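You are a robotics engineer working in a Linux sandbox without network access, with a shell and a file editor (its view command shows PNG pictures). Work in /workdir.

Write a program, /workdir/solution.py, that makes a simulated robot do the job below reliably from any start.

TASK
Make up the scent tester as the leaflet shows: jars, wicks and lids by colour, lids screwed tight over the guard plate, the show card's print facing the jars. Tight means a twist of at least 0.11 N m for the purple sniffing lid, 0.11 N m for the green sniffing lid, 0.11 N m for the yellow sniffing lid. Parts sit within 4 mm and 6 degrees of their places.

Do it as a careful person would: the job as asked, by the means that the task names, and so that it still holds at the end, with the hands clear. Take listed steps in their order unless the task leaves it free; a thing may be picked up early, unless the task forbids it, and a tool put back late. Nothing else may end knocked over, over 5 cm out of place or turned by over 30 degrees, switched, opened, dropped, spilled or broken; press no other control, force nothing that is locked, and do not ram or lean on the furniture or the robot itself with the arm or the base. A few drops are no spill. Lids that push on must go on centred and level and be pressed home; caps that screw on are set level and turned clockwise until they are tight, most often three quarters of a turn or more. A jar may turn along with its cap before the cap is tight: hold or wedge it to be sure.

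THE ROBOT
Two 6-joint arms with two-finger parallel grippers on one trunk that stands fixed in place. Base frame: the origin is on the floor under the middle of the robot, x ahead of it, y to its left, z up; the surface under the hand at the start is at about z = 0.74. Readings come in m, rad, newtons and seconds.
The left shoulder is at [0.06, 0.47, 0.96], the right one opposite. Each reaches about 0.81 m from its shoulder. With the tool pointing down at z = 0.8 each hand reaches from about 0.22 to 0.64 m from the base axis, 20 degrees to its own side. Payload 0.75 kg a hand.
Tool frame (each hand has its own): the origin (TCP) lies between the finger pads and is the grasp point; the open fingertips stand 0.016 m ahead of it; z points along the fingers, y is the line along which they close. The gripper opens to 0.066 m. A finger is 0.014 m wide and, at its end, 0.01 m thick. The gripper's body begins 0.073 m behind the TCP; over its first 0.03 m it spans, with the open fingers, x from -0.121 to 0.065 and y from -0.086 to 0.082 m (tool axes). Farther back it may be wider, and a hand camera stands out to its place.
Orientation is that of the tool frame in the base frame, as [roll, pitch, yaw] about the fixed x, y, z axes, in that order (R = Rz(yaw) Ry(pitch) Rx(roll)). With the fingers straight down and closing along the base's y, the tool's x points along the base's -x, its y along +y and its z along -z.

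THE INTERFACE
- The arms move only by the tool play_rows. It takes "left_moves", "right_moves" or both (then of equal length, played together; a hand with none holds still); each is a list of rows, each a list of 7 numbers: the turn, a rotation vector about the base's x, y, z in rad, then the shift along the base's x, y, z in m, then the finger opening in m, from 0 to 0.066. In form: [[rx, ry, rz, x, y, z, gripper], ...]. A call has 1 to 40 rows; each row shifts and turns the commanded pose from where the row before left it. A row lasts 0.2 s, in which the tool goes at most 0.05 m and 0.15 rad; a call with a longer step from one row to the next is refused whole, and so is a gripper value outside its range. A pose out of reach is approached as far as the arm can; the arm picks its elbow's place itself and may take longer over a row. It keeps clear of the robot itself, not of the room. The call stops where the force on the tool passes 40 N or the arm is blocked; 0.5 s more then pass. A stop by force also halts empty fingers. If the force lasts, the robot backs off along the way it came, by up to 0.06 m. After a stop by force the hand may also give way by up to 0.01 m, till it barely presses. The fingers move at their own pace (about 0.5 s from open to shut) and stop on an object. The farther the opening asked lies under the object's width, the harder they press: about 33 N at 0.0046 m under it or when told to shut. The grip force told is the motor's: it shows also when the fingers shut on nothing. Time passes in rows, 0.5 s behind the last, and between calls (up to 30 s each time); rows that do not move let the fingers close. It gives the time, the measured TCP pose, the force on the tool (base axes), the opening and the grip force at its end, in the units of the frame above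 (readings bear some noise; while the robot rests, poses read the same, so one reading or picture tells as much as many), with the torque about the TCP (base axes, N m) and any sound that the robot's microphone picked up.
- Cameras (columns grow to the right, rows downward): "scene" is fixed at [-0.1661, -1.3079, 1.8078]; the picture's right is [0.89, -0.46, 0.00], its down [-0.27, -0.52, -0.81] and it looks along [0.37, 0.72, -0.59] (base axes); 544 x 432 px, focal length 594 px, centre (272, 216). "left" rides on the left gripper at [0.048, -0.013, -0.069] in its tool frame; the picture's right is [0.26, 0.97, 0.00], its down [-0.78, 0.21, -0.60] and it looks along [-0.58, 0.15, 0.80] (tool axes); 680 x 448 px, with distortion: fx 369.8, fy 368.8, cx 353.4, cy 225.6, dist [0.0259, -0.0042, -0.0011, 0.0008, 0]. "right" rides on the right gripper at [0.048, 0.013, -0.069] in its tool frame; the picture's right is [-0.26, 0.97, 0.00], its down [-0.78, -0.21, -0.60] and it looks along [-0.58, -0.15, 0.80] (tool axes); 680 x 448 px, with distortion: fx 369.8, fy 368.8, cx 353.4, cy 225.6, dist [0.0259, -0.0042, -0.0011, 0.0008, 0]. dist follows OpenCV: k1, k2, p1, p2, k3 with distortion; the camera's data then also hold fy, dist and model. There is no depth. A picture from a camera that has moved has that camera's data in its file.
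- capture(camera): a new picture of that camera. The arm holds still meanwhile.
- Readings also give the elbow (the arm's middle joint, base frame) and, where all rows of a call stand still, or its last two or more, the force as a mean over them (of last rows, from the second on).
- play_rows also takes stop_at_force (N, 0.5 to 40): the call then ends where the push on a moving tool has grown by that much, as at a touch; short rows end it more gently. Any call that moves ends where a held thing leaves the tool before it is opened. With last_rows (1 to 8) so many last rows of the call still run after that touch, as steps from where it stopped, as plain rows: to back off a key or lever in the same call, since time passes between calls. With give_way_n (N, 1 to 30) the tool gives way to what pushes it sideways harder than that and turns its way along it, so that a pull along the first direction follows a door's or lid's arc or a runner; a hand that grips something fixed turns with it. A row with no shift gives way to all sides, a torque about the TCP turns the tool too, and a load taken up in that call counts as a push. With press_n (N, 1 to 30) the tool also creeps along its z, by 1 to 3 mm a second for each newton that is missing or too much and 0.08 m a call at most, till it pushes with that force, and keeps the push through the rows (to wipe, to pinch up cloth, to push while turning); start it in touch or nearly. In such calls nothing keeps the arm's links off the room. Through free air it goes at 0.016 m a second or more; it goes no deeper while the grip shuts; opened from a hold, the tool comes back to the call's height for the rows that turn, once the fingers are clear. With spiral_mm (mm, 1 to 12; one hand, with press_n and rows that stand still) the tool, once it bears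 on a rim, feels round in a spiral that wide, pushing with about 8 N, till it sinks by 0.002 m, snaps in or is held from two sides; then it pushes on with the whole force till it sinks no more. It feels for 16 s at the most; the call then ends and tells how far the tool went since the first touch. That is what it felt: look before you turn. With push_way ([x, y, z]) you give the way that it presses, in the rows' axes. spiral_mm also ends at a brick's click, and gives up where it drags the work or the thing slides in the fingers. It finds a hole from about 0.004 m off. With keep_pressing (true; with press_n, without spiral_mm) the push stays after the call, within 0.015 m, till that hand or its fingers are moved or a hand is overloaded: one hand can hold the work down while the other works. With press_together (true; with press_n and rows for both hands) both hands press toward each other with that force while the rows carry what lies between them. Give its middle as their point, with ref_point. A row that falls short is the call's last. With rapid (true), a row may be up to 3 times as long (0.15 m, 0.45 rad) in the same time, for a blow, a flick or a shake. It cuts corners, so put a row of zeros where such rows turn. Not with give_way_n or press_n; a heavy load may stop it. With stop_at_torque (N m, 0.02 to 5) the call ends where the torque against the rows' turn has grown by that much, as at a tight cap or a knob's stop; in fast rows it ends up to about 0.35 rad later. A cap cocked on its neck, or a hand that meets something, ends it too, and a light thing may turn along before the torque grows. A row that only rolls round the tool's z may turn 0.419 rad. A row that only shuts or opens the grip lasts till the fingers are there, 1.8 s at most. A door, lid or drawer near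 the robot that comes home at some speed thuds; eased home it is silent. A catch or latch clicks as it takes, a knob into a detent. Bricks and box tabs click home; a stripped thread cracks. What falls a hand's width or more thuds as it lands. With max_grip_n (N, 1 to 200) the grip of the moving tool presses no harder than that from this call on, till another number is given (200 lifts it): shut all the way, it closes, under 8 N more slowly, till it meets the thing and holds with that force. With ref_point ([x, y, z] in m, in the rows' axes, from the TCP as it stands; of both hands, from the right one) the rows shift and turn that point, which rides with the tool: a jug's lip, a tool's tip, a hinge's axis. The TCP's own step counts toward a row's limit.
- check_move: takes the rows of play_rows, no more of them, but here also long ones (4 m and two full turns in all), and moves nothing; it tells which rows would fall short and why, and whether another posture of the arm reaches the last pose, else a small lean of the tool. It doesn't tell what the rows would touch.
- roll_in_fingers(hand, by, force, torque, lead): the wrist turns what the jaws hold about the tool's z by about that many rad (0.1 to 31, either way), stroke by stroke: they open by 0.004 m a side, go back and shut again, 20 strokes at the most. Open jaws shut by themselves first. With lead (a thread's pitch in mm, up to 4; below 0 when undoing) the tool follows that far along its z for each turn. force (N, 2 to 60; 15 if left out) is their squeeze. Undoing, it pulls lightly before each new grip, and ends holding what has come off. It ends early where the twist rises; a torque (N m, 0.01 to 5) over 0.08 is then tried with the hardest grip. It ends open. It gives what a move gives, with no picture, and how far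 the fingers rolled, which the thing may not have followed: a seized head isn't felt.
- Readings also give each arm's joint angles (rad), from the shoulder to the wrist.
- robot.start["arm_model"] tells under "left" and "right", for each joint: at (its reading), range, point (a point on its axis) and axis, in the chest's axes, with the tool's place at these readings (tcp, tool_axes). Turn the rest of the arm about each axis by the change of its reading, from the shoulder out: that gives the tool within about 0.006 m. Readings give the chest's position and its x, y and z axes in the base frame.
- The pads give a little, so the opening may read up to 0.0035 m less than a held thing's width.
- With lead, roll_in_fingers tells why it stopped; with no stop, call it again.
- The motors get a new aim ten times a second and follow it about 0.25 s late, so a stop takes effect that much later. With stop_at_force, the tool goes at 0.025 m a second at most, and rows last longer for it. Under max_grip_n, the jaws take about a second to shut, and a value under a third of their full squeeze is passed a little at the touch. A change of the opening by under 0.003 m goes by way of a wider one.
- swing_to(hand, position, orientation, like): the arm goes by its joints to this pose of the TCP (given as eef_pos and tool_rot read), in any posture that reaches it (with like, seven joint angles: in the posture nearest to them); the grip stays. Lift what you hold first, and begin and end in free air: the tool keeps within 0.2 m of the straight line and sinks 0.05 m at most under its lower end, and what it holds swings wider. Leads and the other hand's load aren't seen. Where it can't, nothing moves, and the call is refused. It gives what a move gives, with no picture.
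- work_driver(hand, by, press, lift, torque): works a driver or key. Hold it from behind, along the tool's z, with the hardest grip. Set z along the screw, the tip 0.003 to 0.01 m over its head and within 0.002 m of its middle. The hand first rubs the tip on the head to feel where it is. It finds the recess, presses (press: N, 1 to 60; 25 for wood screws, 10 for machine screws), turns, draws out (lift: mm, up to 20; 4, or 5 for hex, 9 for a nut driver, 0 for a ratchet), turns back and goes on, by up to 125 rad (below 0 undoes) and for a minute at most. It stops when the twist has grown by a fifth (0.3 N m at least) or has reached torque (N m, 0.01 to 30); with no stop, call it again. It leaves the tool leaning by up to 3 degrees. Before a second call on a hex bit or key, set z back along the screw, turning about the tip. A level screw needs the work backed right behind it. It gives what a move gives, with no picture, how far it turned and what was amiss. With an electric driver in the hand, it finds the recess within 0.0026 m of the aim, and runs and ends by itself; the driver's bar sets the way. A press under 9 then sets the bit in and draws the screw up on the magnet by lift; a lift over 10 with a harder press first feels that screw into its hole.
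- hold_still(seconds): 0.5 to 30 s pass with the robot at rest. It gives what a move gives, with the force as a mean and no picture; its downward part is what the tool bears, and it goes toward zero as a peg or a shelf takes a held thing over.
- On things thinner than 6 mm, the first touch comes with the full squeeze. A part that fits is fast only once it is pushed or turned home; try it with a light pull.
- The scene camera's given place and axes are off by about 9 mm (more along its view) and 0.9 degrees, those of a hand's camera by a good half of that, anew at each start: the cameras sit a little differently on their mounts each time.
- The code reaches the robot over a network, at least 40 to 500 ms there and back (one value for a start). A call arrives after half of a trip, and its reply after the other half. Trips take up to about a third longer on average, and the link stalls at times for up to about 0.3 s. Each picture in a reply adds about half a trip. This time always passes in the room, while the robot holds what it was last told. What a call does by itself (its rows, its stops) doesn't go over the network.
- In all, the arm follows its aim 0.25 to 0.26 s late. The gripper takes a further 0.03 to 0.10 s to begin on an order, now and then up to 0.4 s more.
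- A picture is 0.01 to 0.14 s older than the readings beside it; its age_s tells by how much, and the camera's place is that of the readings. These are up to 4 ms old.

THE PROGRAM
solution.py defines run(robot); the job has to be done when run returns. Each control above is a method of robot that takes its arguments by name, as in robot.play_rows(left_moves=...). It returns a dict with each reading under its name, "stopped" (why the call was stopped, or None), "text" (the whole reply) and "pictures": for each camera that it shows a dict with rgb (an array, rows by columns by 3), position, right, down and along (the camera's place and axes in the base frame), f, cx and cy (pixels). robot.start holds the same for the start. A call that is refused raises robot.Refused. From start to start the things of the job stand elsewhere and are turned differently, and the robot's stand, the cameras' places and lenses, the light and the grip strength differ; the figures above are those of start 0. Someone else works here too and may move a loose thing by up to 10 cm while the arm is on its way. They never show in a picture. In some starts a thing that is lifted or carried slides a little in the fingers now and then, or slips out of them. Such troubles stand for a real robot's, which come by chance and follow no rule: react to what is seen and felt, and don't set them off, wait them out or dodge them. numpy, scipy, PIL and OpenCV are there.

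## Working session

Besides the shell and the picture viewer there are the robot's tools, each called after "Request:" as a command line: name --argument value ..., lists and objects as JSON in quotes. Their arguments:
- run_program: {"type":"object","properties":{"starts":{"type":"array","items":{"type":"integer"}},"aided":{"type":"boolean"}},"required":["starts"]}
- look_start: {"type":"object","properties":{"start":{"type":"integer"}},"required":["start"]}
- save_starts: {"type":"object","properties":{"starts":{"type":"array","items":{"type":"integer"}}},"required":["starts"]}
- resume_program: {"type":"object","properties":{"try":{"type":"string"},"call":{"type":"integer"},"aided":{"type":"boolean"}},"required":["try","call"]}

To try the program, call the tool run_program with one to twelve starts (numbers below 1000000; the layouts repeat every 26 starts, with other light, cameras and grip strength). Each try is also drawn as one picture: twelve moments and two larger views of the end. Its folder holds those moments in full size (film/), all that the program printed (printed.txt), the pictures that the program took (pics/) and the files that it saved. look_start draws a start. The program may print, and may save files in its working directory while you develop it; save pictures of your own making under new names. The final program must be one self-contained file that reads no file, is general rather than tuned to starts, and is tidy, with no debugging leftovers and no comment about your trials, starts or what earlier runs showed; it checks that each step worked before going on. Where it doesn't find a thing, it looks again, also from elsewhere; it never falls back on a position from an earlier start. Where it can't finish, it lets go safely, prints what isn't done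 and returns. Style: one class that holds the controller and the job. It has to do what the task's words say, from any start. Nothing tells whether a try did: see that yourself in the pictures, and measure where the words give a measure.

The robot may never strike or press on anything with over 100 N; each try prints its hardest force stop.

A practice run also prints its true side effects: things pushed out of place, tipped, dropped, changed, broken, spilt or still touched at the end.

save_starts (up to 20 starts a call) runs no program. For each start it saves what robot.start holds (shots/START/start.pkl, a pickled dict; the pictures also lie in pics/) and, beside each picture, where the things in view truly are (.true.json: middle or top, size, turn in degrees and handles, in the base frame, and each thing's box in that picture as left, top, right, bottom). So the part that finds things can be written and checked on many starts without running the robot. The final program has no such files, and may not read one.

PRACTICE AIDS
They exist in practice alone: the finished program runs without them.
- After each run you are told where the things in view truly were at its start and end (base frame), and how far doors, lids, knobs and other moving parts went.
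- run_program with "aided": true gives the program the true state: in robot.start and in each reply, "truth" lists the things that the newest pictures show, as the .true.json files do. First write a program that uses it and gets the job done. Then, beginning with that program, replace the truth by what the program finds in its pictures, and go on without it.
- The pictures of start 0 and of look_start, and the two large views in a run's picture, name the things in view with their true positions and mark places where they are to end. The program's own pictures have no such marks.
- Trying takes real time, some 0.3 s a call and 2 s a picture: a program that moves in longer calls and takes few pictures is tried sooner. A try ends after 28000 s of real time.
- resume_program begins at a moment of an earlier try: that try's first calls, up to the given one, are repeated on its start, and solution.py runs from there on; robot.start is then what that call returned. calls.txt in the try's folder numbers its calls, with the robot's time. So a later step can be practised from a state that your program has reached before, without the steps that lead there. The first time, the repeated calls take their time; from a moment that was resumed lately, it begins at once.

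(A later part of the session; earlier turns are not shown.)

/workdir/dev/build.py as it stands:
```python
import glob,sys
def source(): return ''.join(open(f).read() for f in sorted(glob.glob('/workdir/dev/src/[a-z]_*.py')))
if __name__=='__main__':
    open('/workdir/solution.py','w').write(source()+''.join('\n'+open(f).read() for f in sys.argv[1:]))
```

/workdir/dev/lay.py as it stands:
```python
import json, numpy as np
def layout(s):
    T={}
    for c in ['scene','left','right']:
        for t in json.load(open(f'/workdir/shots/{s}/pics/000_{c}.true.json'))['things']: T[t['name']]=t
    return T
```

```bash
cd /workdir/dev; cat src/d_arms.py src/e_seeing.py
```

```text
class ScentTester:
    """The controller of the two arms and the job that they do."""

    def __init__(self, robot):
        self.robot = robot
        self.things = make_things()
        self.arms = {}
        for hand in HANDS:
            tool = read_tool(robot.start, hand)
            joints = inverse(hand, inv(shoulder(hand)) @ tool)
            mount = inv(tool) @ read_camera(robot.start["pictures"][hand])
            self.arms[hand] = Record(joints=joints, aim=joints.copy(), sag=JOINT_SAG.copy(), doubt=1.0, width=OPEN, opening=OPEN,
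                                     given_mount=mount, mount=mount, root=shoulder(hand), offsets=np.zeros(6),
                                     white=np.full(3, 170.0), calibrated=False, held=None, grip=None)
        self.reply = robot.start

    # ------------------------------------------------------------ moving

    def tool(self, hand, joints=None):
        """Where the tool truly is at these joint readings."""
        arm = self.arms[hand]
        return arm.root @ forward(hand, (arm.joints if joints is None else joints) + arm.offsets)

    def joints_for(self, hand, pose):
        arm = self.arms[hand]
        return inverse(hand, inv(arm.root) @ pose) - arm.offsets

    def note(self, reply):
        self.reply = reply
        for hand, arm in self.arms.items():
            arm.joints = inverse(hand, inv(shoulder(hand)) @ read_tool(reply, hand))
            arm.opening = reply[hand + "_opening"]
            if arm.held:
                arm.held.pose = self.tool(hand) @ arm.grip

    def play(self, hand, aims, rest=2, **options):
        """Commands a row of joint aims. A call that is stopped raises RuntimeError."""
        arm = self.arms[hand]
        poses = forward(hand, np.array([arm.aim, *aims]))
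        rows = []
        for step in difference(poses[1:], poses[:-1]) if len(aims) else []:
            count = int(max(norm(step[:3]) / 0.145, norm(step[3:]) / 0.048)) + 1
            rows += [[*(step / count).tolist(), arm.width]] * count
        rows += [[0.0] * 6 + [arm.width]] * rest
        for first in range(0, len(rows), 40):
            self.note(self.robot.play_rows(**{hand + "_moves": rows[first:first + 40]}, **options))
            if self.reply["stopped"]:
                arm.aim, arm.sag, arm.doubt = arm.joints - JOINT_SAG, JOINT_SAG.copy(), 10.0
                raise RuntimeError(f"the {hand} arm was stopped: {self.reply['stopped']}")
        if len(aims):
            arm.aim = aims[-1]

    def follow(self, hand, waypoints, pace=0.04, free=True, **options):
        """Moves through joint waypoints, aiming past each by the joints' friction.

        In free air, what is left of the error is put down to the arm's sag."""
        arm = self.arms[hand]
        aims, last, travel = [], arm.joints, 0.0
        lead = np.clip(arm.aim + arm.sag - arm.joints, -JOINT_PLAY, JOINT_PLAY) * (0.5, 0.7, 0.5, 0.5, 0.5, 0.5)
        for joints in waypoints:
            change = joints - last
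            lead = np.where(change != 0, JOINT_PLAY * np.tanh(change / JOINT_EASE), lead)
            step = difference(*forward(hand, np.array([joints, last])))
            length = max(norm(step[3:]), 0.3 * norm(step[:3]), 0.2 * abs(change).max())
            count = int(length / pace) + 1
            aims += [last + change * (k + 1) / count + lead - arm.sag for k in range(count)]
            last, travel = joints, travel + length
        self.play(hand, aims, **options)
        if free:
            arm.doubt += min(2.0, travel / 0.1) + 0.1
            gain = arm.doubt / (arm.doubt + 1)
            arm.sag += np.maximum(gain, (0, 0.6, 0, 0, 0, 0)) * (arm.joints - last)
            arm.doubt *= 1 - gain

    def correction(self, hand, goal, point):
        """Joints that bring a point of the tool to its place at goal, sparing joints that need hardly move."""
        joints = self.arms[hand].joints
        weight = 1 / np.array([0.008, 0.008, 0.008, 0.0003, 0.0003, 0.001])
        target, probe = goal @ shift(*point), np.vstack([np.zeros(6), 1e-5 * np.eye(6)])
        scale = JOINT_STRIDE * max(1.0, abs(self.joints_for(hand, goal) - joints).max() / 0.01)
        free, change = np.ones(6, bool), np.zeros(6)
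        for sweep in range(5):
            errors = difference(target, self.tool(hand, joints + change + probe) @ shift(*point)) * weight
            slope = (errors[0] - errors[1:]).T / 1e-5 * free
            change = change + np.linalg.solve(slope.T @ slope + np.diag(scale ** -2.0), slope.T @ errors[0] - change / scale ** 2)
            if sweep in (2, 3):
                free &= abs(change) > JOINT_STILL
                change = change * free
        return joints + change

    def error(self, hand, goal, point):
        return difference(goal @ shift(*point), self.tool(hand) @ shift(*point))

    def settle(self, hand, goal, point, tolerance, tries=4):
        """Brings a point of the tool to its place at goal, by as many corrections as it takes."""
        for _ in range(tries):
            error = self.error(hand, goal, point)
            if norm(error[3:] * (1, 1, 0.5)) < tolerance and norm(error[:3]) < 12 * tolerance:
                break
            self.follow(hand, [self.correction(hand, goal, point)], pace=0.015)

    def slide(self, hand, goal, pace=0.012, **options):
        """Moves the tool to goal on a straight line."""
        start = self.tool(hand)
        count = int(norm(goal[:3, 3] - start[:3, 3]) / 0.015) + 1
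        steps = difference(goal, start) * np.linspace(0, 1, count + 1)[1:, None]
        poses = motion(steps) @ start
        poses[:, :3, 3] = start[:3, 3] + steps[:, 3:]
        self.follow(hand, np.clip(self.joints_for(hand, poses), JOINT_LOW - 0.12, JOINT_HIGH + 0.12), pace, **options)

    def relax(self, hand):
        """Takes back whatever push the arm's aim puts on the things that it touches."""
        arm = self.arms[hand]
        self.play(hand, [arm.joints - arm.sag], rest=1)

    def fingers(self, hand, width, **options):
        self.arms[hand].width = width
        self.play(hand, [], **options)

    def travel(self, hand, goal):
        """Moves through free air to a tool pose, over whatever is in the way."""
        arm = self.arms[hand]
        end = np.clip(self.joints_for(hand, goal), JOINT_LOW - 0.05, JOINT_HIGH + 0.05)
        ends, points, ways = self.tool(hand, np.array([arm.joints, end])), self.moving_points(hand), []
        for height in (0, 0.85, 0.88, 0.92, 0.96, 1.0, 1.05):
            rise = height - ends[:, 2, 3]
            raised = np.clip(self.joints_for(hand, shift(z=rise) @ ends), JOINT_LOW, JOINT_HIGH)[rise > 0.005]
            way = np.array([arm.joints, *raised, end])
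            samples = np.vstack([np.linspace(a, b, int(abs(b - a).max() / 0.05) + 2) for a, b in zip(way, way[1:])])
            gaps = self.gaps(hand, self.tool(hand, samples), points, [arm.held])
            shortfall = (np.minimum(gaps[[0, -1]].min(0) - MM, 0.025) - gaps.min(0)).max()
            ways.append((shortfall, way))
            if shortfall <= 0:
                break
        way = min(ways, key=lambda entry: entry[0])[1]
        self.follow(hand, np.repeat(way[1:], 2, 0), pace=0.03 if arm.held else 0.04)

    def park(self, hand):
        goal = shift(0.25, 0.42 * SIDE[hand], 1.02) @ pointing_down(0, 0)
        if norm(self.error(hand, goal, (0, 0, 0))[3:]) > 0.05:
            self.travel(hand, goal)

    # ------------------------------------------------------------ seeing

    def look(self, hand):
        """A picture by a hand's camera, with its colours sorted and the robot masked out."""
        picture = self.robot.capture(camera=hand)["pictures"][hand]
        view = Record(hand=hand, raw=picture["rgb"], joints=self.arms[hand].joints, distortion=picture["dist"],
                      focal=np.array([picture["f"], picture["fy"]]), centre=np.array([picture["cx"], picture["cy"]]) - 0.5)
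        self.develop(view)
        return view

    def develop(self, view):
        arm = self.arms[view.hand]
        tool = self.tool(view.hand, view.joints)
        view.camera = tool @ arm.mount
        view.rgb = view.raw * (170 / arm.white).astype(np.float32)
        view.maps = colour_maps(view.rgb)
        solids = [(tool, corners) for corners in finger_corners(arm.opening)]
        other = OTHER[view.hand]
        solids += [(self.tool(other), corners) for corners in finger_corners(self.arms[other].opening) + body_corners()]
        hidden = silhouette(view, solids, 6)
        if not arm.calibrated:
            dark = cv2.morphologyEx((view.raw.max(2) < 42).astype(np.uint8), cv2.MORPH_OPEN, np.ones((9, 9)))
            hidden |= cv2.dilate(dark, np.ones((11, 11))) > 0
        view.open = np.pad(~hidden[4:-4, 4:-4], 4).astype(np.float32)

    def others(self, *ignore):
        return [thing for thing in self.things.values() if thing.pose is not None and not any(thing is one for one in ignore)]

    def bystanders(self, thing):
        return [other for other in self.others(thing) if other.kind != "neighbour"]

    def visible_edges(self, thing, pose, view):
        """Indices of the edge samples that the view should show."""
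        edges = thing.shape.edges
        eye = (inv(pose) @ view.camera)[:3, 3]
        sight = eye - edges.point
        index = np.flatnonzero(((sight * edges.front).sum(1) > 0) & ((sight * edges.back).sum(1) < 0))
        index = index[sample(view.open, pixels_of(view, pose, edges.point[index])) > 0.9]
        sight = sight[index] / norm(sight[index], axis=1, keepdims=True)
        across = np.cross(sight, edges.tangent[index])
        across *= np.sign((across * edges.inward[index]).sum(1, keepdims=True)) / (norm(across, axis=1, keepdims=True) + 1e-9)
        beside = edges.point[index] - 1.5 * MM * across
        keep = np.ones(len(index), bool)
        for other in [thing] + self.bystanders(thing):
            local = np.eye(4) if other is thing else inv(other.pose) @ pose
            for number, piece in enumerate(other.shape.pieces):
                start, points = apply(local, [eye])[0], apply(local, beside)
                middle = piece.corners.mean(0) - start
                near = norm(np.cross(sight @ local[:3, :3].T, middle), axis=1) < norm(piece.half) + 0.002
                near &= (edges.piece[index] != number) if other is thing else True
                alike = edges.colour[index] == other.colour
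                for rows, limit in ((near & alike, 9.0), (near & ~alike, 0.985)):
                    if rows.any():
                        keep[rows] &= ~pierces(start, points[rows], piece, limit)
        return index[keep]

    def fit(self, thing, views, start, spread, pivot=None, reaches=(14, 8, 4, 2.5, 2)):
        """Lays a thing's edges on those in the views. spread: how far it may turn and shift about pivot.

        Gives the pose, the share of the expected edges that were met, and their number."""
        pivot = start if pivot is None else pivot
        edges, inner, step = thing.shape.edges, inv(pivot) @ start, np.zeros(6)
        for reach in reaches:
            pose, traces, expected = pivot @ motion(step) @ inner, [], 0
            for view in views:
                index = self.visible_edges(thing, pose, view)
                expected += len(index)
                if len(index):
                    local = inv(view.camera) @ pose
                    found, normals, good = trace_edges(
                        view, apply(local, edges.point[index]), edges.tangent[index] @ local[:3, :3].T,
                        edges.inward[index] @ local[:3, :3].T, edges.colour[index], reach)
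                    traces.append((view, apply(inner, edges.point[index[good]]), found[good], normals[good], index[good]))
            if not traces:
                return Record(pose=start, share=0.0, met=0, expected=0)
            for scale in (reach / 2, reach / 4, reach / 6, reach / 6):
                misses, slopes = [], []
                for view, points, found, normals, _ in traces:
                    local, moved = inv(view.camera) @ pivot, apply(motion(step), points)
                    seen = apply(local, moved)
                    misses.append(((found - project(view, seen)) * normals).sum(1))
                    pull = normals * view.focal / seen[:, 2:]
                    pull = np.c_[pull, -(pull * seen[:, :2]).sum(1) / seen[:, 2]] @ local[:3, :3]
                    slopes.append(np.c_[np.cross(moved - step[3:], pull), pull])
                miss, slope = np.concatenate(misses), np.vstack(slopes)
                weighted = slope.T / (1 + (miss / scale) ** 2) / max(1.0, scale) ** 2
                information = weighted @ slope + np.diag(spread ** -2.0)
                step = step + np.linalg.solve(information, weighted @ miss - step / spread ** 2)
        met = int((abs(miss) < 1.0).sum())
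        return Record(pose=pivot @ motion(step) @ inner, share=met / max(expected, 1), met=met, expected=expected,
                      doubt=np.sqrt(np.diag(inv(information))), miss=miss, traces=traces)

    def evidence(self, thing, view, colour):
        """+1 where the view shows the colour, -1 where it doesn't, 0 where other things or the robot explain it."""
        shown = view.maps[colour] > 0
        unknown = np.zeros_like(shown)
        for other in self.bystanders(thing):
            covered = silhouette(view, [(other.pose, piece.corners) for piece in other.shape.pieces], 2)
            alike = other.colour == colour or {other.colour, colour} == {"pale", "grey"} or other.kind == "leaflet"
            unknown |= covered if alike else covered & ~shown
            if other.kind == "base" and colour in COLOURS:
                unknown |= silhouette(view, [(other.pose, ring(28, 10, BASE_TOP, middle=(POCKET_X[colour], -53)))], 2)
        return cv2.blur(np.where(unknown, 0, np.where(shown, 1, -1)).astype(np.float32) * view.open, (3, 3))

    def candidates(self, thing, views, rest, low, high, count=3):
        """Likely poses of a thing that stands as rest says, with x, y and yaw between low and high."""
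        form = thing.shape
        maps = [{colour: self.evidence(thing, view, colour) for colour, _, _ in form.fill} for view in views]

        def score(places, fill):
            poses, total = shift(places[:, 0], places[:, 1], TABLE) @ turn("z", places[:, 2]) @ rest, 0.0
            for view, shown in zip(views, maps):
                merit = sum(weight * sample(shown[colour], pixels_of(view, poses, points)).mean(1) for colour, weight, points in fill)
                if form.face is not None:
                    merit *= ((view.camera[:3, 3] - poses[:, :3, 3]) * (poses[:, :3, :3] @ form.face)).sum(1) > 0
                total += merit
            return total
        span = high[2] - low[2]
        yaws = low[2] + np.linspace(0, span, int(span * max(norm(piece.half) for piece in form.pieces) / 0.014) + 1, endpoint=False)
        x, y = grid(np.arange(low[0], high[0], form.cell), np.arange(low[1], high[1], form.cell))
        colour, _, points = form.fill[0]
        heart = apply(rest, points).mean(0) * (0, 0, 1) + np.stack(grid((-0.6, 0.6), (-0.6, 0.6), [0]), -1) * (
            0.04 if thing.kind == "plate" else form.cell)
        glimpsed = sum(sample(shown[colour], pixels_of(view, shift(x, y, TABLE), heart)).max(1) > 0.5
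                       for view, shown in zip(views, maps)) > 0
        if not glimpsed.any():
            return []
        places = np.array([np.c_[x[glimpsed], y[glimpsed], np.full(glimpsed.sum(), yaw)] for yaw in yaws])
        sparse = [(colour, weight, points[::1 + len(points) // 9]) for colour, weight, points in form.fill]
        scores = np.concatenate([score(row, sparse) for row in places])
        places, results = places.reshape(-1, 3), []
        for _ in range(count + 2):
            place = places[scores.argmax()]
            turned = abs((places[:, 2] - place[2] + span / 2) % span - span / 2)
            scores[(norm(places[:, :2] - place[:2], axis=1) < 0.02) & (turned < 0.5)] = -np.inf
            for size in (0.6, 0.5, 0.3, 0.15):
                trials = place + np.stack(grid(*[(0, -size, size)] * 3), -1) * (form.cell, form.cell, span / len(yaws))
                merits = score(trials, form.fill)
                place = trials[merits.argmax()]
            if all(norm((place - other) * (1, 1, 0.05)) > 0.005 for _, other in results):
                results.append((merits.max(), place))
        return [shift(*place[:2], TABLE) @ turn("z", place[2]) @ rest
                for merit, place in sorted(results, key=lambda result: -result[0])[:count] if merit > 0.2]

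    def put(self, thing, pose):
        """Notes where a thing is, and with the base, all that is seated in it."""
        thing.pose = pose
        if thing.kind == "base":
            for part in self.things.values():
                if part.seat is not None:
                    part.pose = pose @ part.seat
        elif thing.seat is not None:
            thing.seat = inv(self.things["base"].pose) @ pose

    def locate(self, thing, views, low=(0.29, -0.55), high=(0.8, 0.45)):
        """Seeks a thing on the table in these views; tells whether it was found."""
        rest, yaws, spread = np.eye(4), (0, 2 * np.pi / thing.shape.symmetry), ON_TABLE
        if thing.kind == "leaflet":
            low, high, yaws = (0.6, -0.3), (0.9, 0.2), (-1.8, -1.35)
        if thing.kind == "card":
            rest, spread = shift(z=CARD_IN_HOLDER * MM), IN_HOLDER
        fits = []
        for pose in self.candidates(thing, views, rest, (*low, yaws[0]), (*high, yaws[1]), 5 if thing.kind == "leaflet" else 3):
            if thing.kind == "card":
                self.things["holder"].pose = pose @ inv(rest)
            fits.append(self.fit(thing, views, pose, spread))
        best = max(fits, key=lambda fit: fit.met * fit.share, default=None)
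        found = best is not None and best.share > 0.35 and best.met > 20
        if found:
            self.put(thing, best.pose)
        if thing.kind == "card":
            self.things["holder"].pose = shift(*best.pose[:2, 3], TABLE) @ turn("z", heading(best.pose)) if found else None
        return found

    def survey_poses(self, hand):
        side, mount = SIDE[hand], self.arms[hand].mount
        for target, azimuth, tilt in (((0.44, 0.06), -0.6, 0.1), ((0.43, 0.27), -0.1, -0.1), ((0.6, 0.1), -0.8, 0.15),
                                      ((0.6, 0.26), 0.5, 0.15)):
            yield aimed(mount, pointing_down(azimuth * side, tilt), (target[0], target[1] * side - 0.04, TABLE), 0.38)

    def survey(self):
        """Looks over the table, from one place after another, till everything on it is found."""
        order = ["base", "card", "leaflet"] + [f"{colour} {kind}" for kind in ("jar", "lid", "wick") for colour in COLOURS] + ["plate"]
        for attempt in range(3):
            missing = [self.things[name] for name in order if self.things[name].pose is None]
            if not missing:
                break
            views = []
            for hand in HANDS:
                self.park(OTHER[hand])
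                for pose in self.survey_poses(hand):
                    aside = shift(0.45, 0, 0) @ turn("z", (0, 0.35, -0.35)[attempt]) @ shift(-0.45, 0, 0)
                    self.travel(hand, aside @ pose)
                    views.append(self.look(hand))
            for thing in missing:
                self.locate(thing, views)
        for hand in HANDS:
            side, zone = SIDE[hand], self.things[hand + " neighbour"]
            reach = max((apply(thing.pose, thing.shape.corners)[:, 1] * side).max() for thing in self.bystanders(self.things["leaflet"]))
            reach = max(reach + 0.05, 0 if zone.pose is None else zone.pose[1, 3] * side)
            zone.pose = shift(0.55, reach * side, TABLE) @ np.diag([1, side, 1, 1])
        return [name for name in order if self.things[name].pose is None]

    def sight(self, thing, view, spread=NEAR):
        """Measures a thing anew from close by. If it isn't about where it was, RuntimeError is raised."""
        if thing.shape.symmetry == ROUND:
            spread = spread * (1, 1, 0.01, 1, 1, 1)
        fit = self.fit(thing, [view], thing.pose, spread)
        if fit.share > 0.55 or fit.expected < 15:
            self.put(thing, fit.pose)
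            return
        middle = thing.pose[:2, 3]
        if not self.locate(thing, [view], middle - 0.13, middle + 0.13):
            thing.pose = None
        raise RuntimeError(f"the {thing.name} isn't where it was")

    def measure_held(self, hand, views):
        """Finds how the held thing lies in the fingers."""
        arm, thing = self.arms[hand], self.arms[hand].held
        pivot, fits = self.tool(hand) @ shift(z=PINCH), []
        for swing, x, z in [(0, 0, 0)] + list(product((0, -0.15, 0.15, -0.3, 0.3), (0, -0.005, 0.005), (0.002, 0.008))):
            start = pivot @ shift(x, 0, z) @ turn("y", swing) @ inv(pivot) @ thing.pose
            fits.append(self.fit(thing, views, start, IN_FINGERS, pivot))
            if fits[-1].share > 0.8:
                break
        best = max(fits, key=lambda fit: fit.met * fit.share)
        if best.share < 0.45:
            raise RuntimeError(f"the {thing.name} can't be made out in the fingers")
        thing.pose, arm.grip = best.pose, inv(self.tool(hand)) @ best.pose
```

```bash
cd /workdir/dev; cat src/f_calib.py src/g_plan.py
```

```text
    # ------------------------------------------------------------ calibrating

    def solve_calibration(self, sightings):
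        """Fits each arm's camera mount, joint offsets and shoulder to what it saw of the base.

        Gives how far each sighting is from the fit, in units of its noise."""
        base = self.things["base"]
        spread = np.r_[CALIBRATION_SPREAD, CALIBRATION_SPREAD, 0.05, 0.05, 0.3]
        first, values = shift(*base.pose[:2, 3], TABLE) @ turn("z", heading(base.pose)), np.zeros(len(spread))

        def unpack(values, hand):
            own = values[..., 18 * HANDS.index(hand):][..., :18]
            return (self.arms[hand].given_mount @ motion(own[..., :6]), own[..., 6:12], shoulder(hand) @ motion(own[..., 12:]),
                    first @ shift(values[..., 36], values[..., 37]) @ turn("z", values[..., 38]))
        for sweep in range(12):
            trials, misses = values + np.vstack([0 * spread, 1e-6 * np.eye(len(spread))]), []
            for hand, joints, seen in sightings:
                mount, offsets, root, place = unpack(trials, hand)
                misses.append(as_step(inv(place) @ root @ forward(hand, joints + offsets) @ mount @ seen) / SIGHTING_NOISE)
            misses = np.stack(misses, 1)
            sizes = norm(misses[0], axis=1)
            misses = (misses / np.hypot(1, sizes / 4 * (sweep > 3))[:, None]).reshape(len(trials), -1)
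            slope = (misses[1:] - misses[0]) / 1e-6
            values -= np.linalg.solve(slope @ slope.T + np.diag(spread ** -2.0), slope @ misses[0] + values / spread ** 2)
        for hand, arm in self.arms.items():
            arm.mount, arm.offsets, arm.root, base.pose = unpack(values, hand)
        return sizes

    def see_base(self, hand, whites):
        """Measures the base in a new picture, however badly the arm is calibrated. Gives a sighting, or None."""
        arm, base = self.arms[hand], self.things["base"]
        view = self.look(hand)
        if not whites:
            brightness = view.raw.min(2)
            arm.white = np.median(view.raw[brightness >= np.percentile(brightness, 97)], 0)
            self.develop(view)

        def refine(pose):
            for reaches in ((20, 14, 10, 6), (10, 6, 4, 2.5, 2)):
                fit = self.fit(base, [view], pose, UNCALIBRATED, reaches=reaches)
                pose = fit.pose
            return fit
        fits = [refine(base.pose)] if whites else []
        if not fits or fits[0].share < 0.8:
            fits += map(refine, self.candidates(base, [view], np.eye(4), (0.3, -0.35, 0), (0.68, 0.3, 2 * np.pi)))
        best = max(fits, key=lambda fit: fit.met * fit.share, default=None)
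        if best is None or best.share < 0.68 or best.met < 200:
            return None
        pixels = pixels_of(view, best.pose, probes("pale", 1, range(-80, 81, 20), (22, 32, 42), [BASE_TOP])[2])
        whites += list(sample(view.raw, pixels)[sample(view.open, pixels) > 0.9])
        arm.white = np.median(whites, 0) if whites else arm.white
        if base.pose is None:
            base.pose = best.pose
        return hand, view.joints, inv(view.camera) @ best.pose

    def calibration_postures(self, hand):
        """Joints from which the camera looks at the base from well above everything on the table."""
        target = self.things["base"].pose[:3, 3] + (0, 0, 0.02)
        azimuth, tilt, roll, distance = grid(np.linspace(-1.3, 1.3, 9), np.linspace(-0.5, 0.5, 6), (-0.4, -0.2, 0, 0.2, 0.4), (0.2, 0.25, 0.3))
        radial = np.arctan2(*(target - shoulder(hand)[:3, 3])[1::-1])
        orientations = turn("z", radial + azimuth) @ turn("x", roll) @ pointing_down(0, tilt)
        tools = aimed(self.arms[hand].mount, orientations, target, distance)
        joints = self.joints_for(hand, tools)
        return joints[(joint_margin(joints) > 0.02) & (abs(joints[:, 3]) < 1.1) & (tools[:, 2, 3] > 0.895) & (tools[:, 0, 3] < 0.5)]

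    def calibrate(self):
        """Tells whether both arms now know where their tools and cameras are."""
        base = self.things["base"]
        for attempt in range(3):
            sightings, base.pose = [], None
            for hand in HANDS:
                self.park(OTHER[hand])
                whites, visited, count = [], [], 0
                overviews = list(self.survey_poses(hand))
                while count < 8 and len(visited) < 14 and (count or overviews):
                    if count:
                        postures = self.calibration_postures(hand)
                        novelty = norm((postures[:, None] - visited) * (2, 1.5, 1, 1, 1, 0.7), axis=2).min(1)
                        self.travel(hand, self.tool(hand, postures[novelty.argmax()]))
                    else:
                        self.travel(hand, overviews.pop(0))
                    visited.append(self.arms[hand].joints)
                    sighting = self.see_base(hand, whites)
                    if sighting:
                        sightings.append(sighting)
                        sizes, count = self.solve_calibration(sightings), count + 1
                        if sizes.max() > 25:
                            break
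                if count < 6 or (sizes > 8).sum() > 1 or sizes.max() > 25:
                    break
            else:
                for arm in self.arms.values():
                    arm.calibrated = True
                return True
        return False

    # ------------------------------------------------------------ planning

    def moving_points(self, hand):
        arm = self.arms[hand]
        points = hand_points(max(arm.opening, arm.width))
        if arm.held:
            form = arm.held.shape
            load = apply(arm.grip, np.vstack([form.corners[::1 + len(form.corners) // 40], form.edges.point[::12]]))
            points = np.vstack([points, np.c_[load, np.zeros(len(load))]])
        return points

    def gaps(self, hand, tools, points, ignore=()):
        """For each tool pose, the room between its points and the table, the other hand and each thing."""
        cloud = apply(tools, points[:, :3])
        other = OTHER[hand]
        tree = cKDTree(apply(self.tool(other), hand_points(self.arms[other].opening)[:, :3]))
        obstacles = [(tree.data, lambda near: tree.query(near)[0] - 0.012)]
        obstacles += [(apply(thing.pose, thing.shape.corners), partial(clearance, pose=thing.pose, pieces=thing.shape.pieces))
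                      for thing in self.others(*ignore)]
        gaps = [(cloud[..., 2] - TABLE - points[:, 3]).min(1)]
        for corners, distance in obstacles:
            near = ((cloud > corners.min(0) - 0.045) & (cloud < corners.max(0) + 0.045)).all(2)
            distances = np.full(near.shape, 0.045)
            distances[near] = distance(cloud[near])
            gaps.append((distances - points[:, 3]).min(1))
        return np.stack(gaps, 1)

    def strain(self, hand, tools):
        """How awkward tool poses are for an arm; infinite where it can't reach them."""
        joints = self.joints_for(hand, tools)
        margin = joint_margin(joints)
        return np.where(margin > 0, 0.12 / (abs(margin) + 0.1) + 0.12 * joints[..., 3] ** 2 + 0.06 * joints[..., 5] ** 2, np.inf)

    def grasp_cost(self, hand, thing, tools, opening):
        """The cost of holding a thing with these tool poses, with the ways there and away."""
        cost = self.strain(hand, tools)
        for away in (backed_off(tools), shift(z=thing.guide + 0.012) @ tools):
            cost[joint_margin(self.joints_for(hand, away)) < -0.06] = np.inf
        rows = np.flatnonzero(np.isfinite(cost))
        for part in np.array_split(rows, len(rows) // 200 + 1) if len(rows) else []:
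            gaps = np.minimum(*(self.gaps(hand, backed_off(tools[part], back), hand_points(opening), [thing])
                                for back in (0, 0.6 * BACK_OFF)))
            crowding = ((0.011 - gaps[:, 1:]).clip(0) / 0.006) ** 2
            cost[part] += np.where(gaps.min(1) > 0.5 * MM, crowding.sum(1), np.inf)
        return cost

    def family_costs(self, hand, thing, pose, picking):
        """For each family of grasps, its best one on the thing at a pose, and that one's cost."""
        table = thing.grasps
        cost = np.full(len(table.cost), np.inf)
        for opening in set(table.opening):
            rows = (table.opening == opening) & (table.square | picking)
            tools = pose @ table.pick[rows]
            body = hand_points(opening)
            body = body[body[:, 2] < -0.06]
            cost[rows] = self.grasp_cost(hand, thing, tools, opening) + table.cost[rows] * picking
        order = np.lexsort((cost, table.family))
        best = order[np.unique(table.family[order], return_index=True)[1]]
        return best, cost[best]

    def free_places(self, thing):
        """Places on the table where a thing can be set down between two holds, the handiest first."""
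        form = thing.shape
        yaws = np.arange(0, 2 * np.pi / form.symmetry, 0.53)
        x, y, yaw = grid(np.arange(0.35, 0.62, 0.03), np.arange(-0.33, 0.34, 0.03), yaws)
        poses = shift(x, y, TABLE) @ turn("z", yaw)
        outline_points = apply(poses, form.edges.point[::4])
        room = np.min([clearance(outline_points, other.pose, other.shape.pieces).min(1) for other in self.others(thing)], 0)
        usable = (room > 0.02) & (outline_points[..., 0].min(1) > 0.32)
        cost = np.hypot(x - 0.06, abs(y) + 0.47) * 0.3 + 0.2 * x - room.clip(0, 0.05)
        return poses[usable][np.argsort(cost[usable])]

    def plan(self, thing, goal):
        """The hand, the grasp and the place of the next move: the goal itself, or a place on the way."""
        picks = {hand: self.family_costs(hand, thing, thing.pose, True) for hand in HANDS}
        places = {hand: self.family_costs(hand, thing, goal, False)[1] for hand in HANDS}

        def cheapest(costs):
            hand = min(HANDS, key=lambda hand: (picks[hand][1] + costs[hand]).min())
            total = picks[hand][1] + costs[hand]
            return total.min(), hand, picks[hand][0][total.argmin()]
        cost, hand, grasp = cheapest(places)
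        best = Record(cost=cost, hand=hand, grasp=grasp, place=goal, final=True)
        floor = cheapest(dict.fromkeys(HANDS, 0.0))[0] + min(places[hand].min() for hand in HANDS) + DETOUR
        stops = self.free_places(thing) if thing.kind != "card" and floor < cost else []
        for count, stop in enumerate(stops[:160]):
            if best.cost < floor + 0.04 * count:
                break
            there = {hand: self.family_costs(hand, thing, stop, False)[1] for hand in HANDS}
            cost, hand, grasp = cheapest(there)
            own = thing.grasps.cost[picks[hand][0]]
            cost += DETOUR + min((there[hand] + own + places[hand]).min() for hand in HANDS)
            if cost < best.cost:
                best = Record(cost=cost, hand=hand, grasp=grasp, place=stop, final=False)
        return best
```

```bash
cd /workdir/dev; cat src/h_handle.py hooks.py e7.py rv.py
```

```text
    # ------------------------------------------------------------ handling

    def pick(self, hand, thing, grasp):
        arm, table = self.arms[hand], thing.grasps
        pinch, planned = (0, 0, PINCH), thing.pose
        spread = IN_HOLDER if thing.kind == "card" else NEAR
        self.park(OTHER[hand])
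        arm.width = OPEN
        self.travel(hand, backed_off(thing.pose @ table.pick[grasp]))
        self.sight(thing, self.look(hand), spread)
        if norm(difference(thing.pose, planned) * (1, 1, 1, 15, 15, 15)) > 0.15:
            raise RuntimeError(f"the {thing.name} has moved")
        arm.width = table.opening[grasp]
        self.settle(hand, backed_off(thing.pose @ table.pick[grasp], 0.022), pinch, 1.2 * MM)
        self.sight(thing, self.look(hand), spread)
        self.slide(hand, backed_off(thing.pose @ table.pick[grasp], MM))
        self.settle(hand, thing.pose @ table.pick[grasp], pinch, 0.9 * MM, 3)
        self.fingers(hand, 0.0)
        if not -4.5 * MM < arm.opening - table.width[grasp] < 3 * MM:
            raise RuntimeError(f"the fingers shut to {arm.opening:.4f} on the {thing.name}")
        thing.seat, arm.held, arm.grip = None, thing, inv(table.held[grasp])
        self.slide(hand, shift(z=0.035) @ self.tool(hand))

    def goal(self, thing):
        """Where a part belongs."""
        base = self.things["base"].pose
        if thing.kind == "jar":
            return base @ shift(POCKET_X[thing.colour] * MM, POCKET_Y * MM, POCKET_FLOOR * MM)
        if thing.kind == "card":
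            return base @ shift(0, SLOT_Y * MM, SLOT_FLOOR * MM)
        necks = np.array([apply(jar.seat, [(0, 0, JAR_TOP * MM)])[0] for jar in self.supports(thing)])
        rim = base @ shift(*necks.mean(0)[:2], (POCKET_FLOOR + JAR_TOP) * MM)
        if thing.kind == "plate":
            return rim @ turn("z", np.arctan2(*(necks[2] - necks[0])[1::-1])) @ shift(z=-(JAR_TOP - JAR_SHOULDER + 12) * MM)
        return rim @ shift(z=-thing.guide)

    def supports(self, thing):
        colours = {"plate": COLOURS, "wick": [thing.colour], "lid": [thing.colour]}.get(thing.kind, [])
        return [self.things[colour + " jar"] for colour in colours]

    def align(self, hand, spin, aside):
        """Holds the thing just above its place, measuring both anew till they agree. Gives the tool's pose at home."""
        arm, thing = self.arms[hand], self.arms[hand].held
        for count in range(4):
            view = self.look(hand)
            self.measure_held(hand, [view])
            self.sight(self.things["base"], view)
            for jar in self.supports(thing):
                self.sight(jar, view, SEATED)
            home = shift(*aside) @ self.goal(thing) @ spin @ inv(arm.grip)
            above = shift(z=thing.guide + 0.005) @ home
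            error = self.error(hand, above, arm.grip[:3, 3])
            if norm(error[3:] * (1, 1, 0.3)) < 0.7 * MM and norm(error[:3]) < 0.6 * DEG:
                break
            self.settle(hand, above, arm.grip[:3, 3], 0.55 * MM, 5)
        return home

    def height_over(self, hand, home):
        return -self.error(hand, home, self.arms[hand].grip[:3, 3])[5]

    def lower(self, hand, home):
        """Sinks the held thing into its place, gently; tells whether it got there."""
        guide = self.arms[hand].held.guide
        self.slide(hand, shift(z=guide - 0.007) @ home, pace=0.005, free=False)
        if self.height_over(hand, home) > guide - 0.0035:
            return False
        for beyond in (0.003, 0.008, 0.014):
            self.slide(hand, shift(z=-beyond) @ home, pace=0.008, free=False)
            if self.height_over(hand, home) < 0.0015:
                return True
        return False

    def release(self, hand):
        """Lets go, draws back and takes a picture."""
        arm = self.arms[hand]
        self.relax(hand)
        arm.held = None
        self.fingers(hand, min(arm.opening + (0.009 if arm.opening < 0.012 else 0.016), OPEN))
        tool = self.tool(hand)
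        self.slide(hand, backed_off(tool, 0.02))
        self.slide(hand, backed_off(tool), pace=0.02)
        self.fingers(hand, OPEN)
        return self.look(hand)

    def best_spin(self, hand, place):
        """Of the ways in which the held thing fits a place, the handiest; None if there is none."""
        arm, thing = self.arms[hand], self.arms[hand].held
        cost = self.grasp_cost(hand, thing, place @ thing.shape.alike @ inv(arm.grip), arm.opening + 0.012)
        return thing.shape.alike[cost.argmin()] if np.isfinite(cost.min()) else None

    def set_down(self, hand, place):
        arm, thing = self.arms[hand], self.arms[hand].held
        place = place @ self.best_spin(hand, place)
        self.travel(hand, shift(z=0.03) @ place @ inv(arm.grip))
        self.measure_held(hand, [self.look(hand)])
        home = place @ inv(arm.grip)
        self.settle(hand, shift(z=0.008) @ home, arm.grip[:3, 3], 2 * MM)
        self.slide(hand, shift(z=-0.005) @ home, pace=0.005, free=False)
        view = self.release(hand)
        thing.pose = shift(*thing.pose[:2, 3], TABLE) @ turn("z", heading(thing.pose))
        self.sight(thing, view)

    def fit_in(self, hand):
        arm, thing = self.arms[hand], self.arms[hand].held
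        spin = self.best_spin(hand, self.goal(thing))
        self.travel(hand, shift(z=thing.guide + 0.02) @ self.goal(thing) @ spin @ inv(arm.grip))
        for aside in np.array([(0, 0), (0, 0), (1, 0), (-1, 0), (0, 1), (0, -1)]) * MM:
            home = self.align(hand, spin, aside)
            if self.lower(hand, home):
                break
            self.relax(hand)
            self.slide(hand, shift(z=thing.guide + 0.008) @ home)
        else:
            raise RuntimeError(f"the {thing.name} won't go into its place")
        view = self.release(hand)
        base = self.things["base"]
        thing.seat = inv(base.pose) @ thing.pose
        self.sight(base, view)
        if thing.kind != "wick":
            self.sight(thing, view, RELEASED)

    def bring(self, thing):
        for _ in range(4):
            plan = self.plan(thing, self.goal(thing))
            self.pick(plan.hand, thing, plan.grasp)
            if plan.final:
                return self.fit_in(plan.hand)
            self.set_down(plan.hand, plan.place)
import pickle, time, os, traceback
np.set_printoptions(linewidth=220, formatter={'float': lambda v: '%6.2f' % v})
LOG = open('log.txt', 'w', buffering=1)
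def log(*a): print(*a, file=LOG)
class Counting:
    def __init__(s, robot): s.r = robot; s.start = robot.start; s.Refused = robot.Refused; s.n = 0; s.pics = 0; s.clock = 0; s.truth = {}; s.tr(robot.start)
    def tr(s, d):
        t = d.get('truth', []); t = t['things'] if isinstance(t, dict) else t
        for x in t: s.truth[x['name']] = x
    def __getattr__(s, k):
        def f(**kw):
            s.n += 1; d = getattr(s.r, k)(**kw); s.clock = d.get('clock', s.clock); s.tr(d)
            if k == 'capture': s.pics += 1
            if d.get('stopped'): log('   STOP', s.n, d['stopped'])
            if 'sound' in d.get('text', '').lower() or 'heard' in d.get('text', '').lower(): log('   SOUND', s.n, [l for l in d['text'].split('\n') if 'sound' in l.lower() or 'heard' in l.lower()])
            return d
        return f
def st(v): return 'r[%5.1f %5.1f %5.1f] t[%6.1f %6.1f %6.1f]' % (*(v[:3] / DEG), *(v[3:] / MM))
def wrap(name, after):
    f = getattr(ScentTester, name, None)
    if f is None: return
    def g(self, *a, **k):
        pre = {n: t.pose for n, t in self.things.items()}
        try: r = f(self, *a, **k)
        except RuntimeError as e:
            if not getattr(e, 'seen', 0): log('!!', self.robot.n, name, e); e.seen = 1
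            raise
        m = after(self, r, pre, *a, **k)
        if m: log('%4d p%-3d %6.1f %s %s' % (self.robot.n, self.robot.pics, self.robot.clock, name, m))
        return r
    setattr(ScentTester, name, g)
def _fit(s, r, pre, t, views, *a, **k): s.last = r; s.nfit = getattr(s, 'nfit', 0) + 1
def _look(s, r, pre, hand):
    s.view = r; s.nfit = 0
    os.makedirs('v', exist_ok=True)
    pickle.dump(dict(hand=hand, camera=r.camera, joints=r.joints, focal=r.focal, centre=r.centre, distortion=r.distortion, arms={h: {k: (v.name if k == 'held' and v else v) for k, v in vars(a).items()} for h, a in s.arms.items()}, poses=pre, seats={n: t.seat for n, t in s.things.items()}, n=s.robot.n), open('v/%03d.pkl' % s.robot.pics, 'wb'))
def lastfit(s): return 'share %.2f met %d n%d' % (s.last.share, s.last.met, s.nfit)
def fm(s, h): return 'F%s M%s' % (np.array(s.reply[h + '_force']), np.array(s.reply[h + '_moment']))
wrap('fit', _fit); wrap('look', _look)
wrap('see_base', lambda s, r, pre, h, w: '%s %s %s' % (h, bool(r), lastfit(s) if hasattr(s, 'last') else ''))
wrap('solve_calibration', lambda s, r, pre, x: str(r) if len(r) in (8, 16) or r.max() > 8 else '')
wrap('locate', lambda s, r, pre, t, *a: '%s %s %s' % (t.name, r, '' if t.pose is None else '%s %.0f' % (t.pose[:3, 3] / MM, heading(t.pose) / DEG)))
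wrap('sight', lambda s, r, pre, t, *a: '%s %s %s%s' % (t.name, lastfit(s), st(difference(t.pose, pre[t.name])), '' if t.seat is None else ' seat ' + st(as_step(t.seat))))
wrap('measure_held', lambda s, r, pre, h, v: '%s %s' % (lastfit(s), st(as_step(inv(s.tool(h) @ shift(z=PINCH)) @ s.arms[h].held.pose @ inv(pre[s.arms[h].held.name]) @ s.tool(h) @ shift(z=PINCH)))))
wrap('settle', lambda s, r, pre, h, g, p, *a: st(s.error(h, g, p)))
wrap('slide', lambda s, r, pre, h, g, **k: '%s %s' % (st(s.error(h, g, (0, 0, 0))), fm(s, h)))
wrap('travel', lambda s, r, pre, h, g: '%s %s q%s' % (h, st(s.error(h, g, (0, 0, 0))), s.arms[h].joints))
wrap('fingers', lambda s, r, pre, h, w, **k: '%.1f -> %.1f %.1fN' % (w / MM, s.arms[h].opening / MM, s.reply[h + '_finger_force']))
wrap('lower', lambda s, r, pre, h, home: '%s %.1f' % (r, s.height_over(h, home) / MM))
wrap('plan', lambda s, r, pre, t, g: '======== %s %s cost %.1f final %s tilt %.0f w %.0f sq %s' % (t.name, r.hand, r.cost, r.final, np.arccos(-t.grasps.pick[r.grasp][2, 2]) / DEG, t.grasps.width[r.grasp] / MM, t.grasps.square[r.grasp]))
def save(s, tag):
    pickle.dump(dict(n=s.robot.n, arms={h: {k: (v.name if k == 'held' and v else v) for k, v in vars(a).items()} for h, a in s.arms.items()}, things={n: (t.pose, t.seat) for n, t in s.things.items()}), open('ck_%s.pkl' % tag.replace(' ', '_'), 'wb')); log('CHECKPOINT', tag, s.robot.n)
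def load(robot):
    """Resumes from the checkpoint named in /workdir/dev/resume.txt whose joints match."""
    import glob
    s = ScentTester.__new__(ScentTester); s.robot = robot; s.things = make_things(); s.reply = robot.start
    q = {h: inverse(h, inv(shoulder(h)) @ read_tool(robot.start, h)) for h in HANDS}
    C = [(max(abs(c['arms'][h]['joints'] - q[h]).max() for h in HANDS), -os.path.getmtime(f), f, c) for f in glob.glob('/workdir/runs/*/ck_*.pkl') for c in [pickle.load(open(f, 'rb'))]]
    d, _, f, c = min(C, key=lambda x: (round(x[0], 2), x[1])); log('RESUME', f, d)
    for n, (p, z) in c['things'].items():
        if n in s.things: s.things[n].pose, s.things[n].seat = p, z
    s.arms = {h: Record(**a) for h, a in c['arms'].items()}
    for a in s.arms.values(): a.held = s.things[a.held] if a.held else None
    robot.n = c['n']; return s
def run(robot):
    robot = Counting(robot); s = ScentTester(robot)
    try:
        print('calibrated', s.calibrate()); print('missing', s.survey()); save(s, 'survey')
        for n in [c + ' ' + k for k in ('jar', 'wick') for c in COLOURS] + ['plate']:
            for k in range(3):
                try: s.bring(s.things[n]); break
                except RuntimeError as e:
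                    print(n, e)
                    if 'where it was' not in str(e) and 'moved' not in str(e): raise
                    if any(a.held for a in s.arms.values()) or s.things[n].seat is not None: raise
                    s.survey()
            save(s, n)
    except Exception: log(traceback.format_exc()); print(traceback.format_exc()[-300:])
    print(robot.n, robot.pics, robot.clock)
import build,pickle,glob,sys,time
exec(build.source())
np.set_printoptions(linewidth=200,formatter={'float':lambda v:'%6.2f'%v})
def st(v): return 'r[%5.1f %5.1f %5.1f] t[%6.1f %6.1f %6.1f]' % (*(v[:3] / DEG), *(v[3:] / MM))
THINGS=make_things()
def state(arms,poses,seats):
    j=ScentTester.__new__(ScentTester); j.things={n:Record(**vars(t)) for n,t in THINGS.items()}
    for n,t in j.things.items(): t.pose=poses.get(n); t.seat=seats.get(n)
    j.arms={h:Record(**a) for h,a in arms.items()}
    for a in j.arms.values(): a.held=j.things[a.held] if a.held else None
    return j
def ck(run,tag):
    c=pickle.load(open('/workdir/runs/%s/ck_%s.pkl'%(run,tag),'rb')); return state(c['arms'],{n:v[0] for n,v in c['things'].items()},{n:v[1] for n,v in c['things'].items()})
def view(run,p):
    d=pickle.load(open('/workdir/runs/%s/v/%03d.pkl'%(run,p),'rb')); j=state(d['arms'],d['poses'],d['seats'])
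    F=[f for f in sorted(glob.glob('/workdir/runs/%s/pics/*.png'%run),key=lambda f:int(f.split('/')[-1].split('_')[0])) if '/000_' not in f]
    N=len(glob.glob('/workdir/runs/%s/v/*.pkl'%run))
    w=Record(hand=d['hand'],raw=cv2.imread(F[len(F)-N+p-1])[...,::-1].copy(),joints=d['joints'],distortion=d['distortion'],focal=d['focal'],centre=d['centre']); j.develop(w); return j,w
def draw(j,w,fits=(),z=2,names=()):
    im=cv2.resize((255*np.clip(w.rgb[...,::-1]/230,0,1)**.7).astype(np.uint8),None,fx=z,fy=z,interpolation=cv2.INTER_CUBIC)
    for c in cv2.findContours(cv2.resize((w.open>.5).astype(np.uint8),None,fx=z,fy=z),cv2.RETR_LIST,cv2.CHAIN_APPROX_NONE)[0]: cv2.polylines(im,[c],True,(255,200,0),1)
    dot=lambda u,c:cv2.circle(im,tuple(int(16*((a+.5)*z-.5)) for a in u),20,c,-1,cv2.LINE_AA,4)
    for t,f in list(fits)+[(j.things[n],None) for n in names]:
        P=t.pose if f is None else f.pose; i=j.visible_edges(t,P,w); ok=set()
        if f is not None and f.expected:
            k=0
            for tr in f.traces:
                if tr[0] is w: ok=set(tr[4][abs(f.miss[k:k+len(tr[4])])<1])
                k+=len(tr[4])
        for a,u in zip(i,pixels_of(w,P,t.shape.edges.point[i])): dot(u,(0,255,0) if a in ok else (0,0,255))
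    return im
def auto(run,p,z=2,crop=None,extra=()):
    j,w=view(run,p); fits=[]; h=w.hand
    for a in j.arms.values():
        if a.held: fits.append((a.held,j.fit(a.held,[w],a.held.pose,IN_FINGERS*(1 if a is j.arms[h] else 2),j.tool(h if a is j.arms[h] else OTHER[h])@shift(z=PINCH))))
    for n in ['base']+list(extra):
        if j.things[n].pose is not None: fits.append((j.things[n],j.fit(j.things[n],[w],j.things[n].pose,NEAR)))
    print(run,p,[(t.name,round(f.share,2),f.met) for t,f in fits]); im=draw(j,w,fits,z)
    return im if crop is None else im[crop[2]*z:crop[3]*z,crop[0]*z:crop[1]*z]
def sheet(ims,cols=2):
    ims=ims+[0*ims[0]]*(-len(ims)%cols); cv2.imwrite('/tmp/o.png',np.vstack([np.hstack(ims[i:i+cols]) for i in range(0,len(ims),cols)]))
```

View /workdir/start0/pics/000_scene.png

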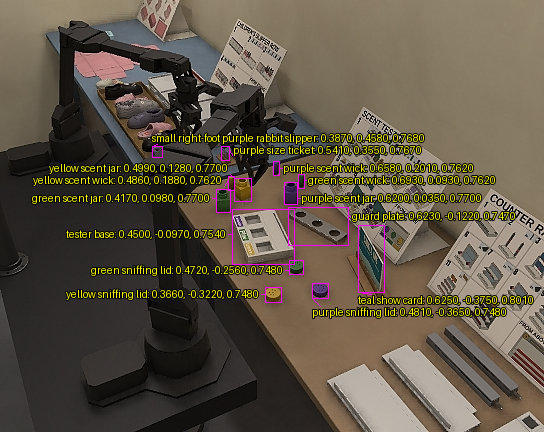

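```bash
cd /workdir; ls runs; ls runs/010_start0 runs/010_start1| head -60; head -5 runs/010_start1/calls.txt; tail -3 runs/010_start1/calls.txt; grep CHECK runs/010_start*/log.txt; cat dev/t_plan.py; ls shots; df -h . | tail -1
```

```text
003_start3
004_start0
005_start1
005_start2
005_start4
006_start5
006_start6
006_start7
007_start7
008_start7
008_start8
009_start0
009_start12
009_start14
009_start17
009_start20
009_start23
009_start3
009_start9
010_start0
010_start1
010_start15
runs/010_start0:
calls.txt
ck_green_jar.pkl
ck_green_wick.pkl
ck_purple_jar.pkl
ck_purple_wick.pkl
ck_survey.pkl
ck_yellow_jar.pkl
ck_yellow_wick.pkl
film
film.png
log.txt
pics
printed.txt
solution.py
v

runs/010_start1:
calls.txt
ck_green_jar.pkl
ck_purple_jar.pkl
ck_purple_wick.pkl
ck_survey.pkl
ck_yellow_jar.pkl
film
film.png
log.txt
pics
printed.txt
solution.py
v
1 4.0 s play_rows
2 6.7 s play_rows
3 6.8 s capture
4 12.6 s play_rows
5 12.7 s capture
241 455.0 s play_rows
242 456.4 s play_rows
243 456.6 s capture
runs/010_start0/log.txt:CHECKPOINT survey 52
runs/010_start0/log.txt:CHECKPOINT purple jar 95
runs/010_start0/log.txt:CHECKPOINT green jar 133
runs/010_start0/log.txt:CHECKPOINT yellow jar 201
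runs/010_start0/log.txt:CHECKPOINT purple wick 238
runs/010_start0/log.txt:CHECKPOINT green wick 273
runs/010_start0/log.txt:CHECKPOINT yellow wick 296
runs/010_start1/log.txt:CHECKPOINT survey 104
runs/010_start1/log.txt:CHECKPOINT purple jar 129
runs/010_start1/log.txt:CHECKPOINT green jar 161
runs/010_start1/log.txt:CHECKPOINT yellow jar 199
runs/010_start1/log.txt:CHECKPOINT purple wick 226
runs/010_start15/log.txt:CHECKPOINT survey 104
runs/010_start15/log.txt:CHECKPOINT purple jar 133
runs/010_start15/log.txt:CHECKPOINT green jar 162
runs/010_start15/log.txt:CHECKPOINT yellow jar 184
runs/010_start15/log.txt:CHECKPOINT purple wick 212
runs/010_start15/log.txt:CHECKPOINT green wick 241
runs/010_start15/log.txt:CHECKPOINT yellow wick 268
import build,time,sys,pickle
from lay import layout
exec(build.source())
np.set_printoptions(linewidth=200,formatter={'float':lambda v:'%6.2f'%v})
TN={'base':'tester base','card':'teal show card','plate':'guard plate',**{c+' jar':c+' scent jar' for c in COLOURS},**{c+' wick':c+' scent wick' for c in COLOURS},**{c+' lid':c+' sniffing lid' for c in COLOURS}}
def tpose(t): return shift(*t['centre'][:2],TABLE+(.006 if 'card' in t['name'] else 0))@turn('z',t['yaw']*DEG)
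def scene(s):
    j=ScentTester(Record(start=pickle.load(open('/workdir/shots/0/start.pkl','rb')))); T=layout(s)
    for n,t in TN.items(): j.things[n].pose=tpose(T[t])
    j.things['holder'].pose=j.things['card'].pose@shift(z=-.006)
    P=np.vstack([apply(t.pose,t.shape.corners) for t in j.others()]); pl=apply(j.things['plate'].pose,j.things['plate'].shape.corners); B=j.things['base'].pose
    mid=P[abs(P[:,1]-(B[1,3]-.06))<.21]
    j.things['leaflet'].pose=shift(max(.68,mid[:,0].max()+.015),B[1,3]-.06,TABLE)@turn('z',-np.pi/2)
    j.things['left neighbour'].pose=shift(.55,P[:,1].max()+.05,TABLE); j.things['right neighbour'].pose=shift(.55,P[:,1].min()-.05,TABLE)@np.diag([1,-1,1,1.])
    for h in HANDS: j.arms[h].joints=j.joints_for(h,shift(0.25, 0.42 * SIDE[h], 1.02) @ pointing_down(0, 0))
    return j
def goals():
    G={}
    for k,z in (('jar',11.7),('wick',11.7+JAR_TOP-28)):
        for c in COLOURS: G[c+' '+k]=shift(POCKET_X[c]*MM,POCKET_Y*MM,z*MM)
    G['plate']=shift(0,POCKET_Y*MM,(11.7+43-12)*MM)
    for c in COLOURS: G[c+' lid']=shift(POCKET_X[c]*MM,POCKET_Y*MM,(11.7+47)*MM)
    G['card']=shift(0,SLOT_Y*MM,SLOT_FLOOR*MM); return G
if __name__=='__main__':
  for s in (range(26) if len(sys.argv)<2 else map(int,sys.argv[1:])):
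    j=scene(s); out=[]; t0=time.time()
    for n,g in goals().items():
        th=j.things[n]; G=j.things['base'].pose@g; txt=n[0]+n.split()[-1][0]+':'
        for k in range(3):
            p=j.plan(th,G)
            if not np.isfinite(p.cost): txt+='FAIL'; break
            H=th.grasps.held[p.grasp]; txt+='%s%d%s%s'%(p.hand[0].upper(),round(np.arcsin(-H[2,0])/DEG),'n' if th.grasps.width[p.grasp]<.035 and th.kind!='wick' and th.kind!='card' else '','' if th.grasps.square[p.grasp] else 's')+('(%.0f)'%p.cost if p.final else '>')
            th.pose=p.place
            if p.final: break
        th.pose=G if th.kind!='wick' else None; out.append(txt)
    print(s,' '.join(out),'%.0fs'%(time.time()-t0),flush=True)
0
1
10
11
12
13
14
15
16
17
18
19
2
20
21
22
23
24
25
3
4
5
6
7
8
9
/dev/vda        252G  2.8G   79G   4% /
```

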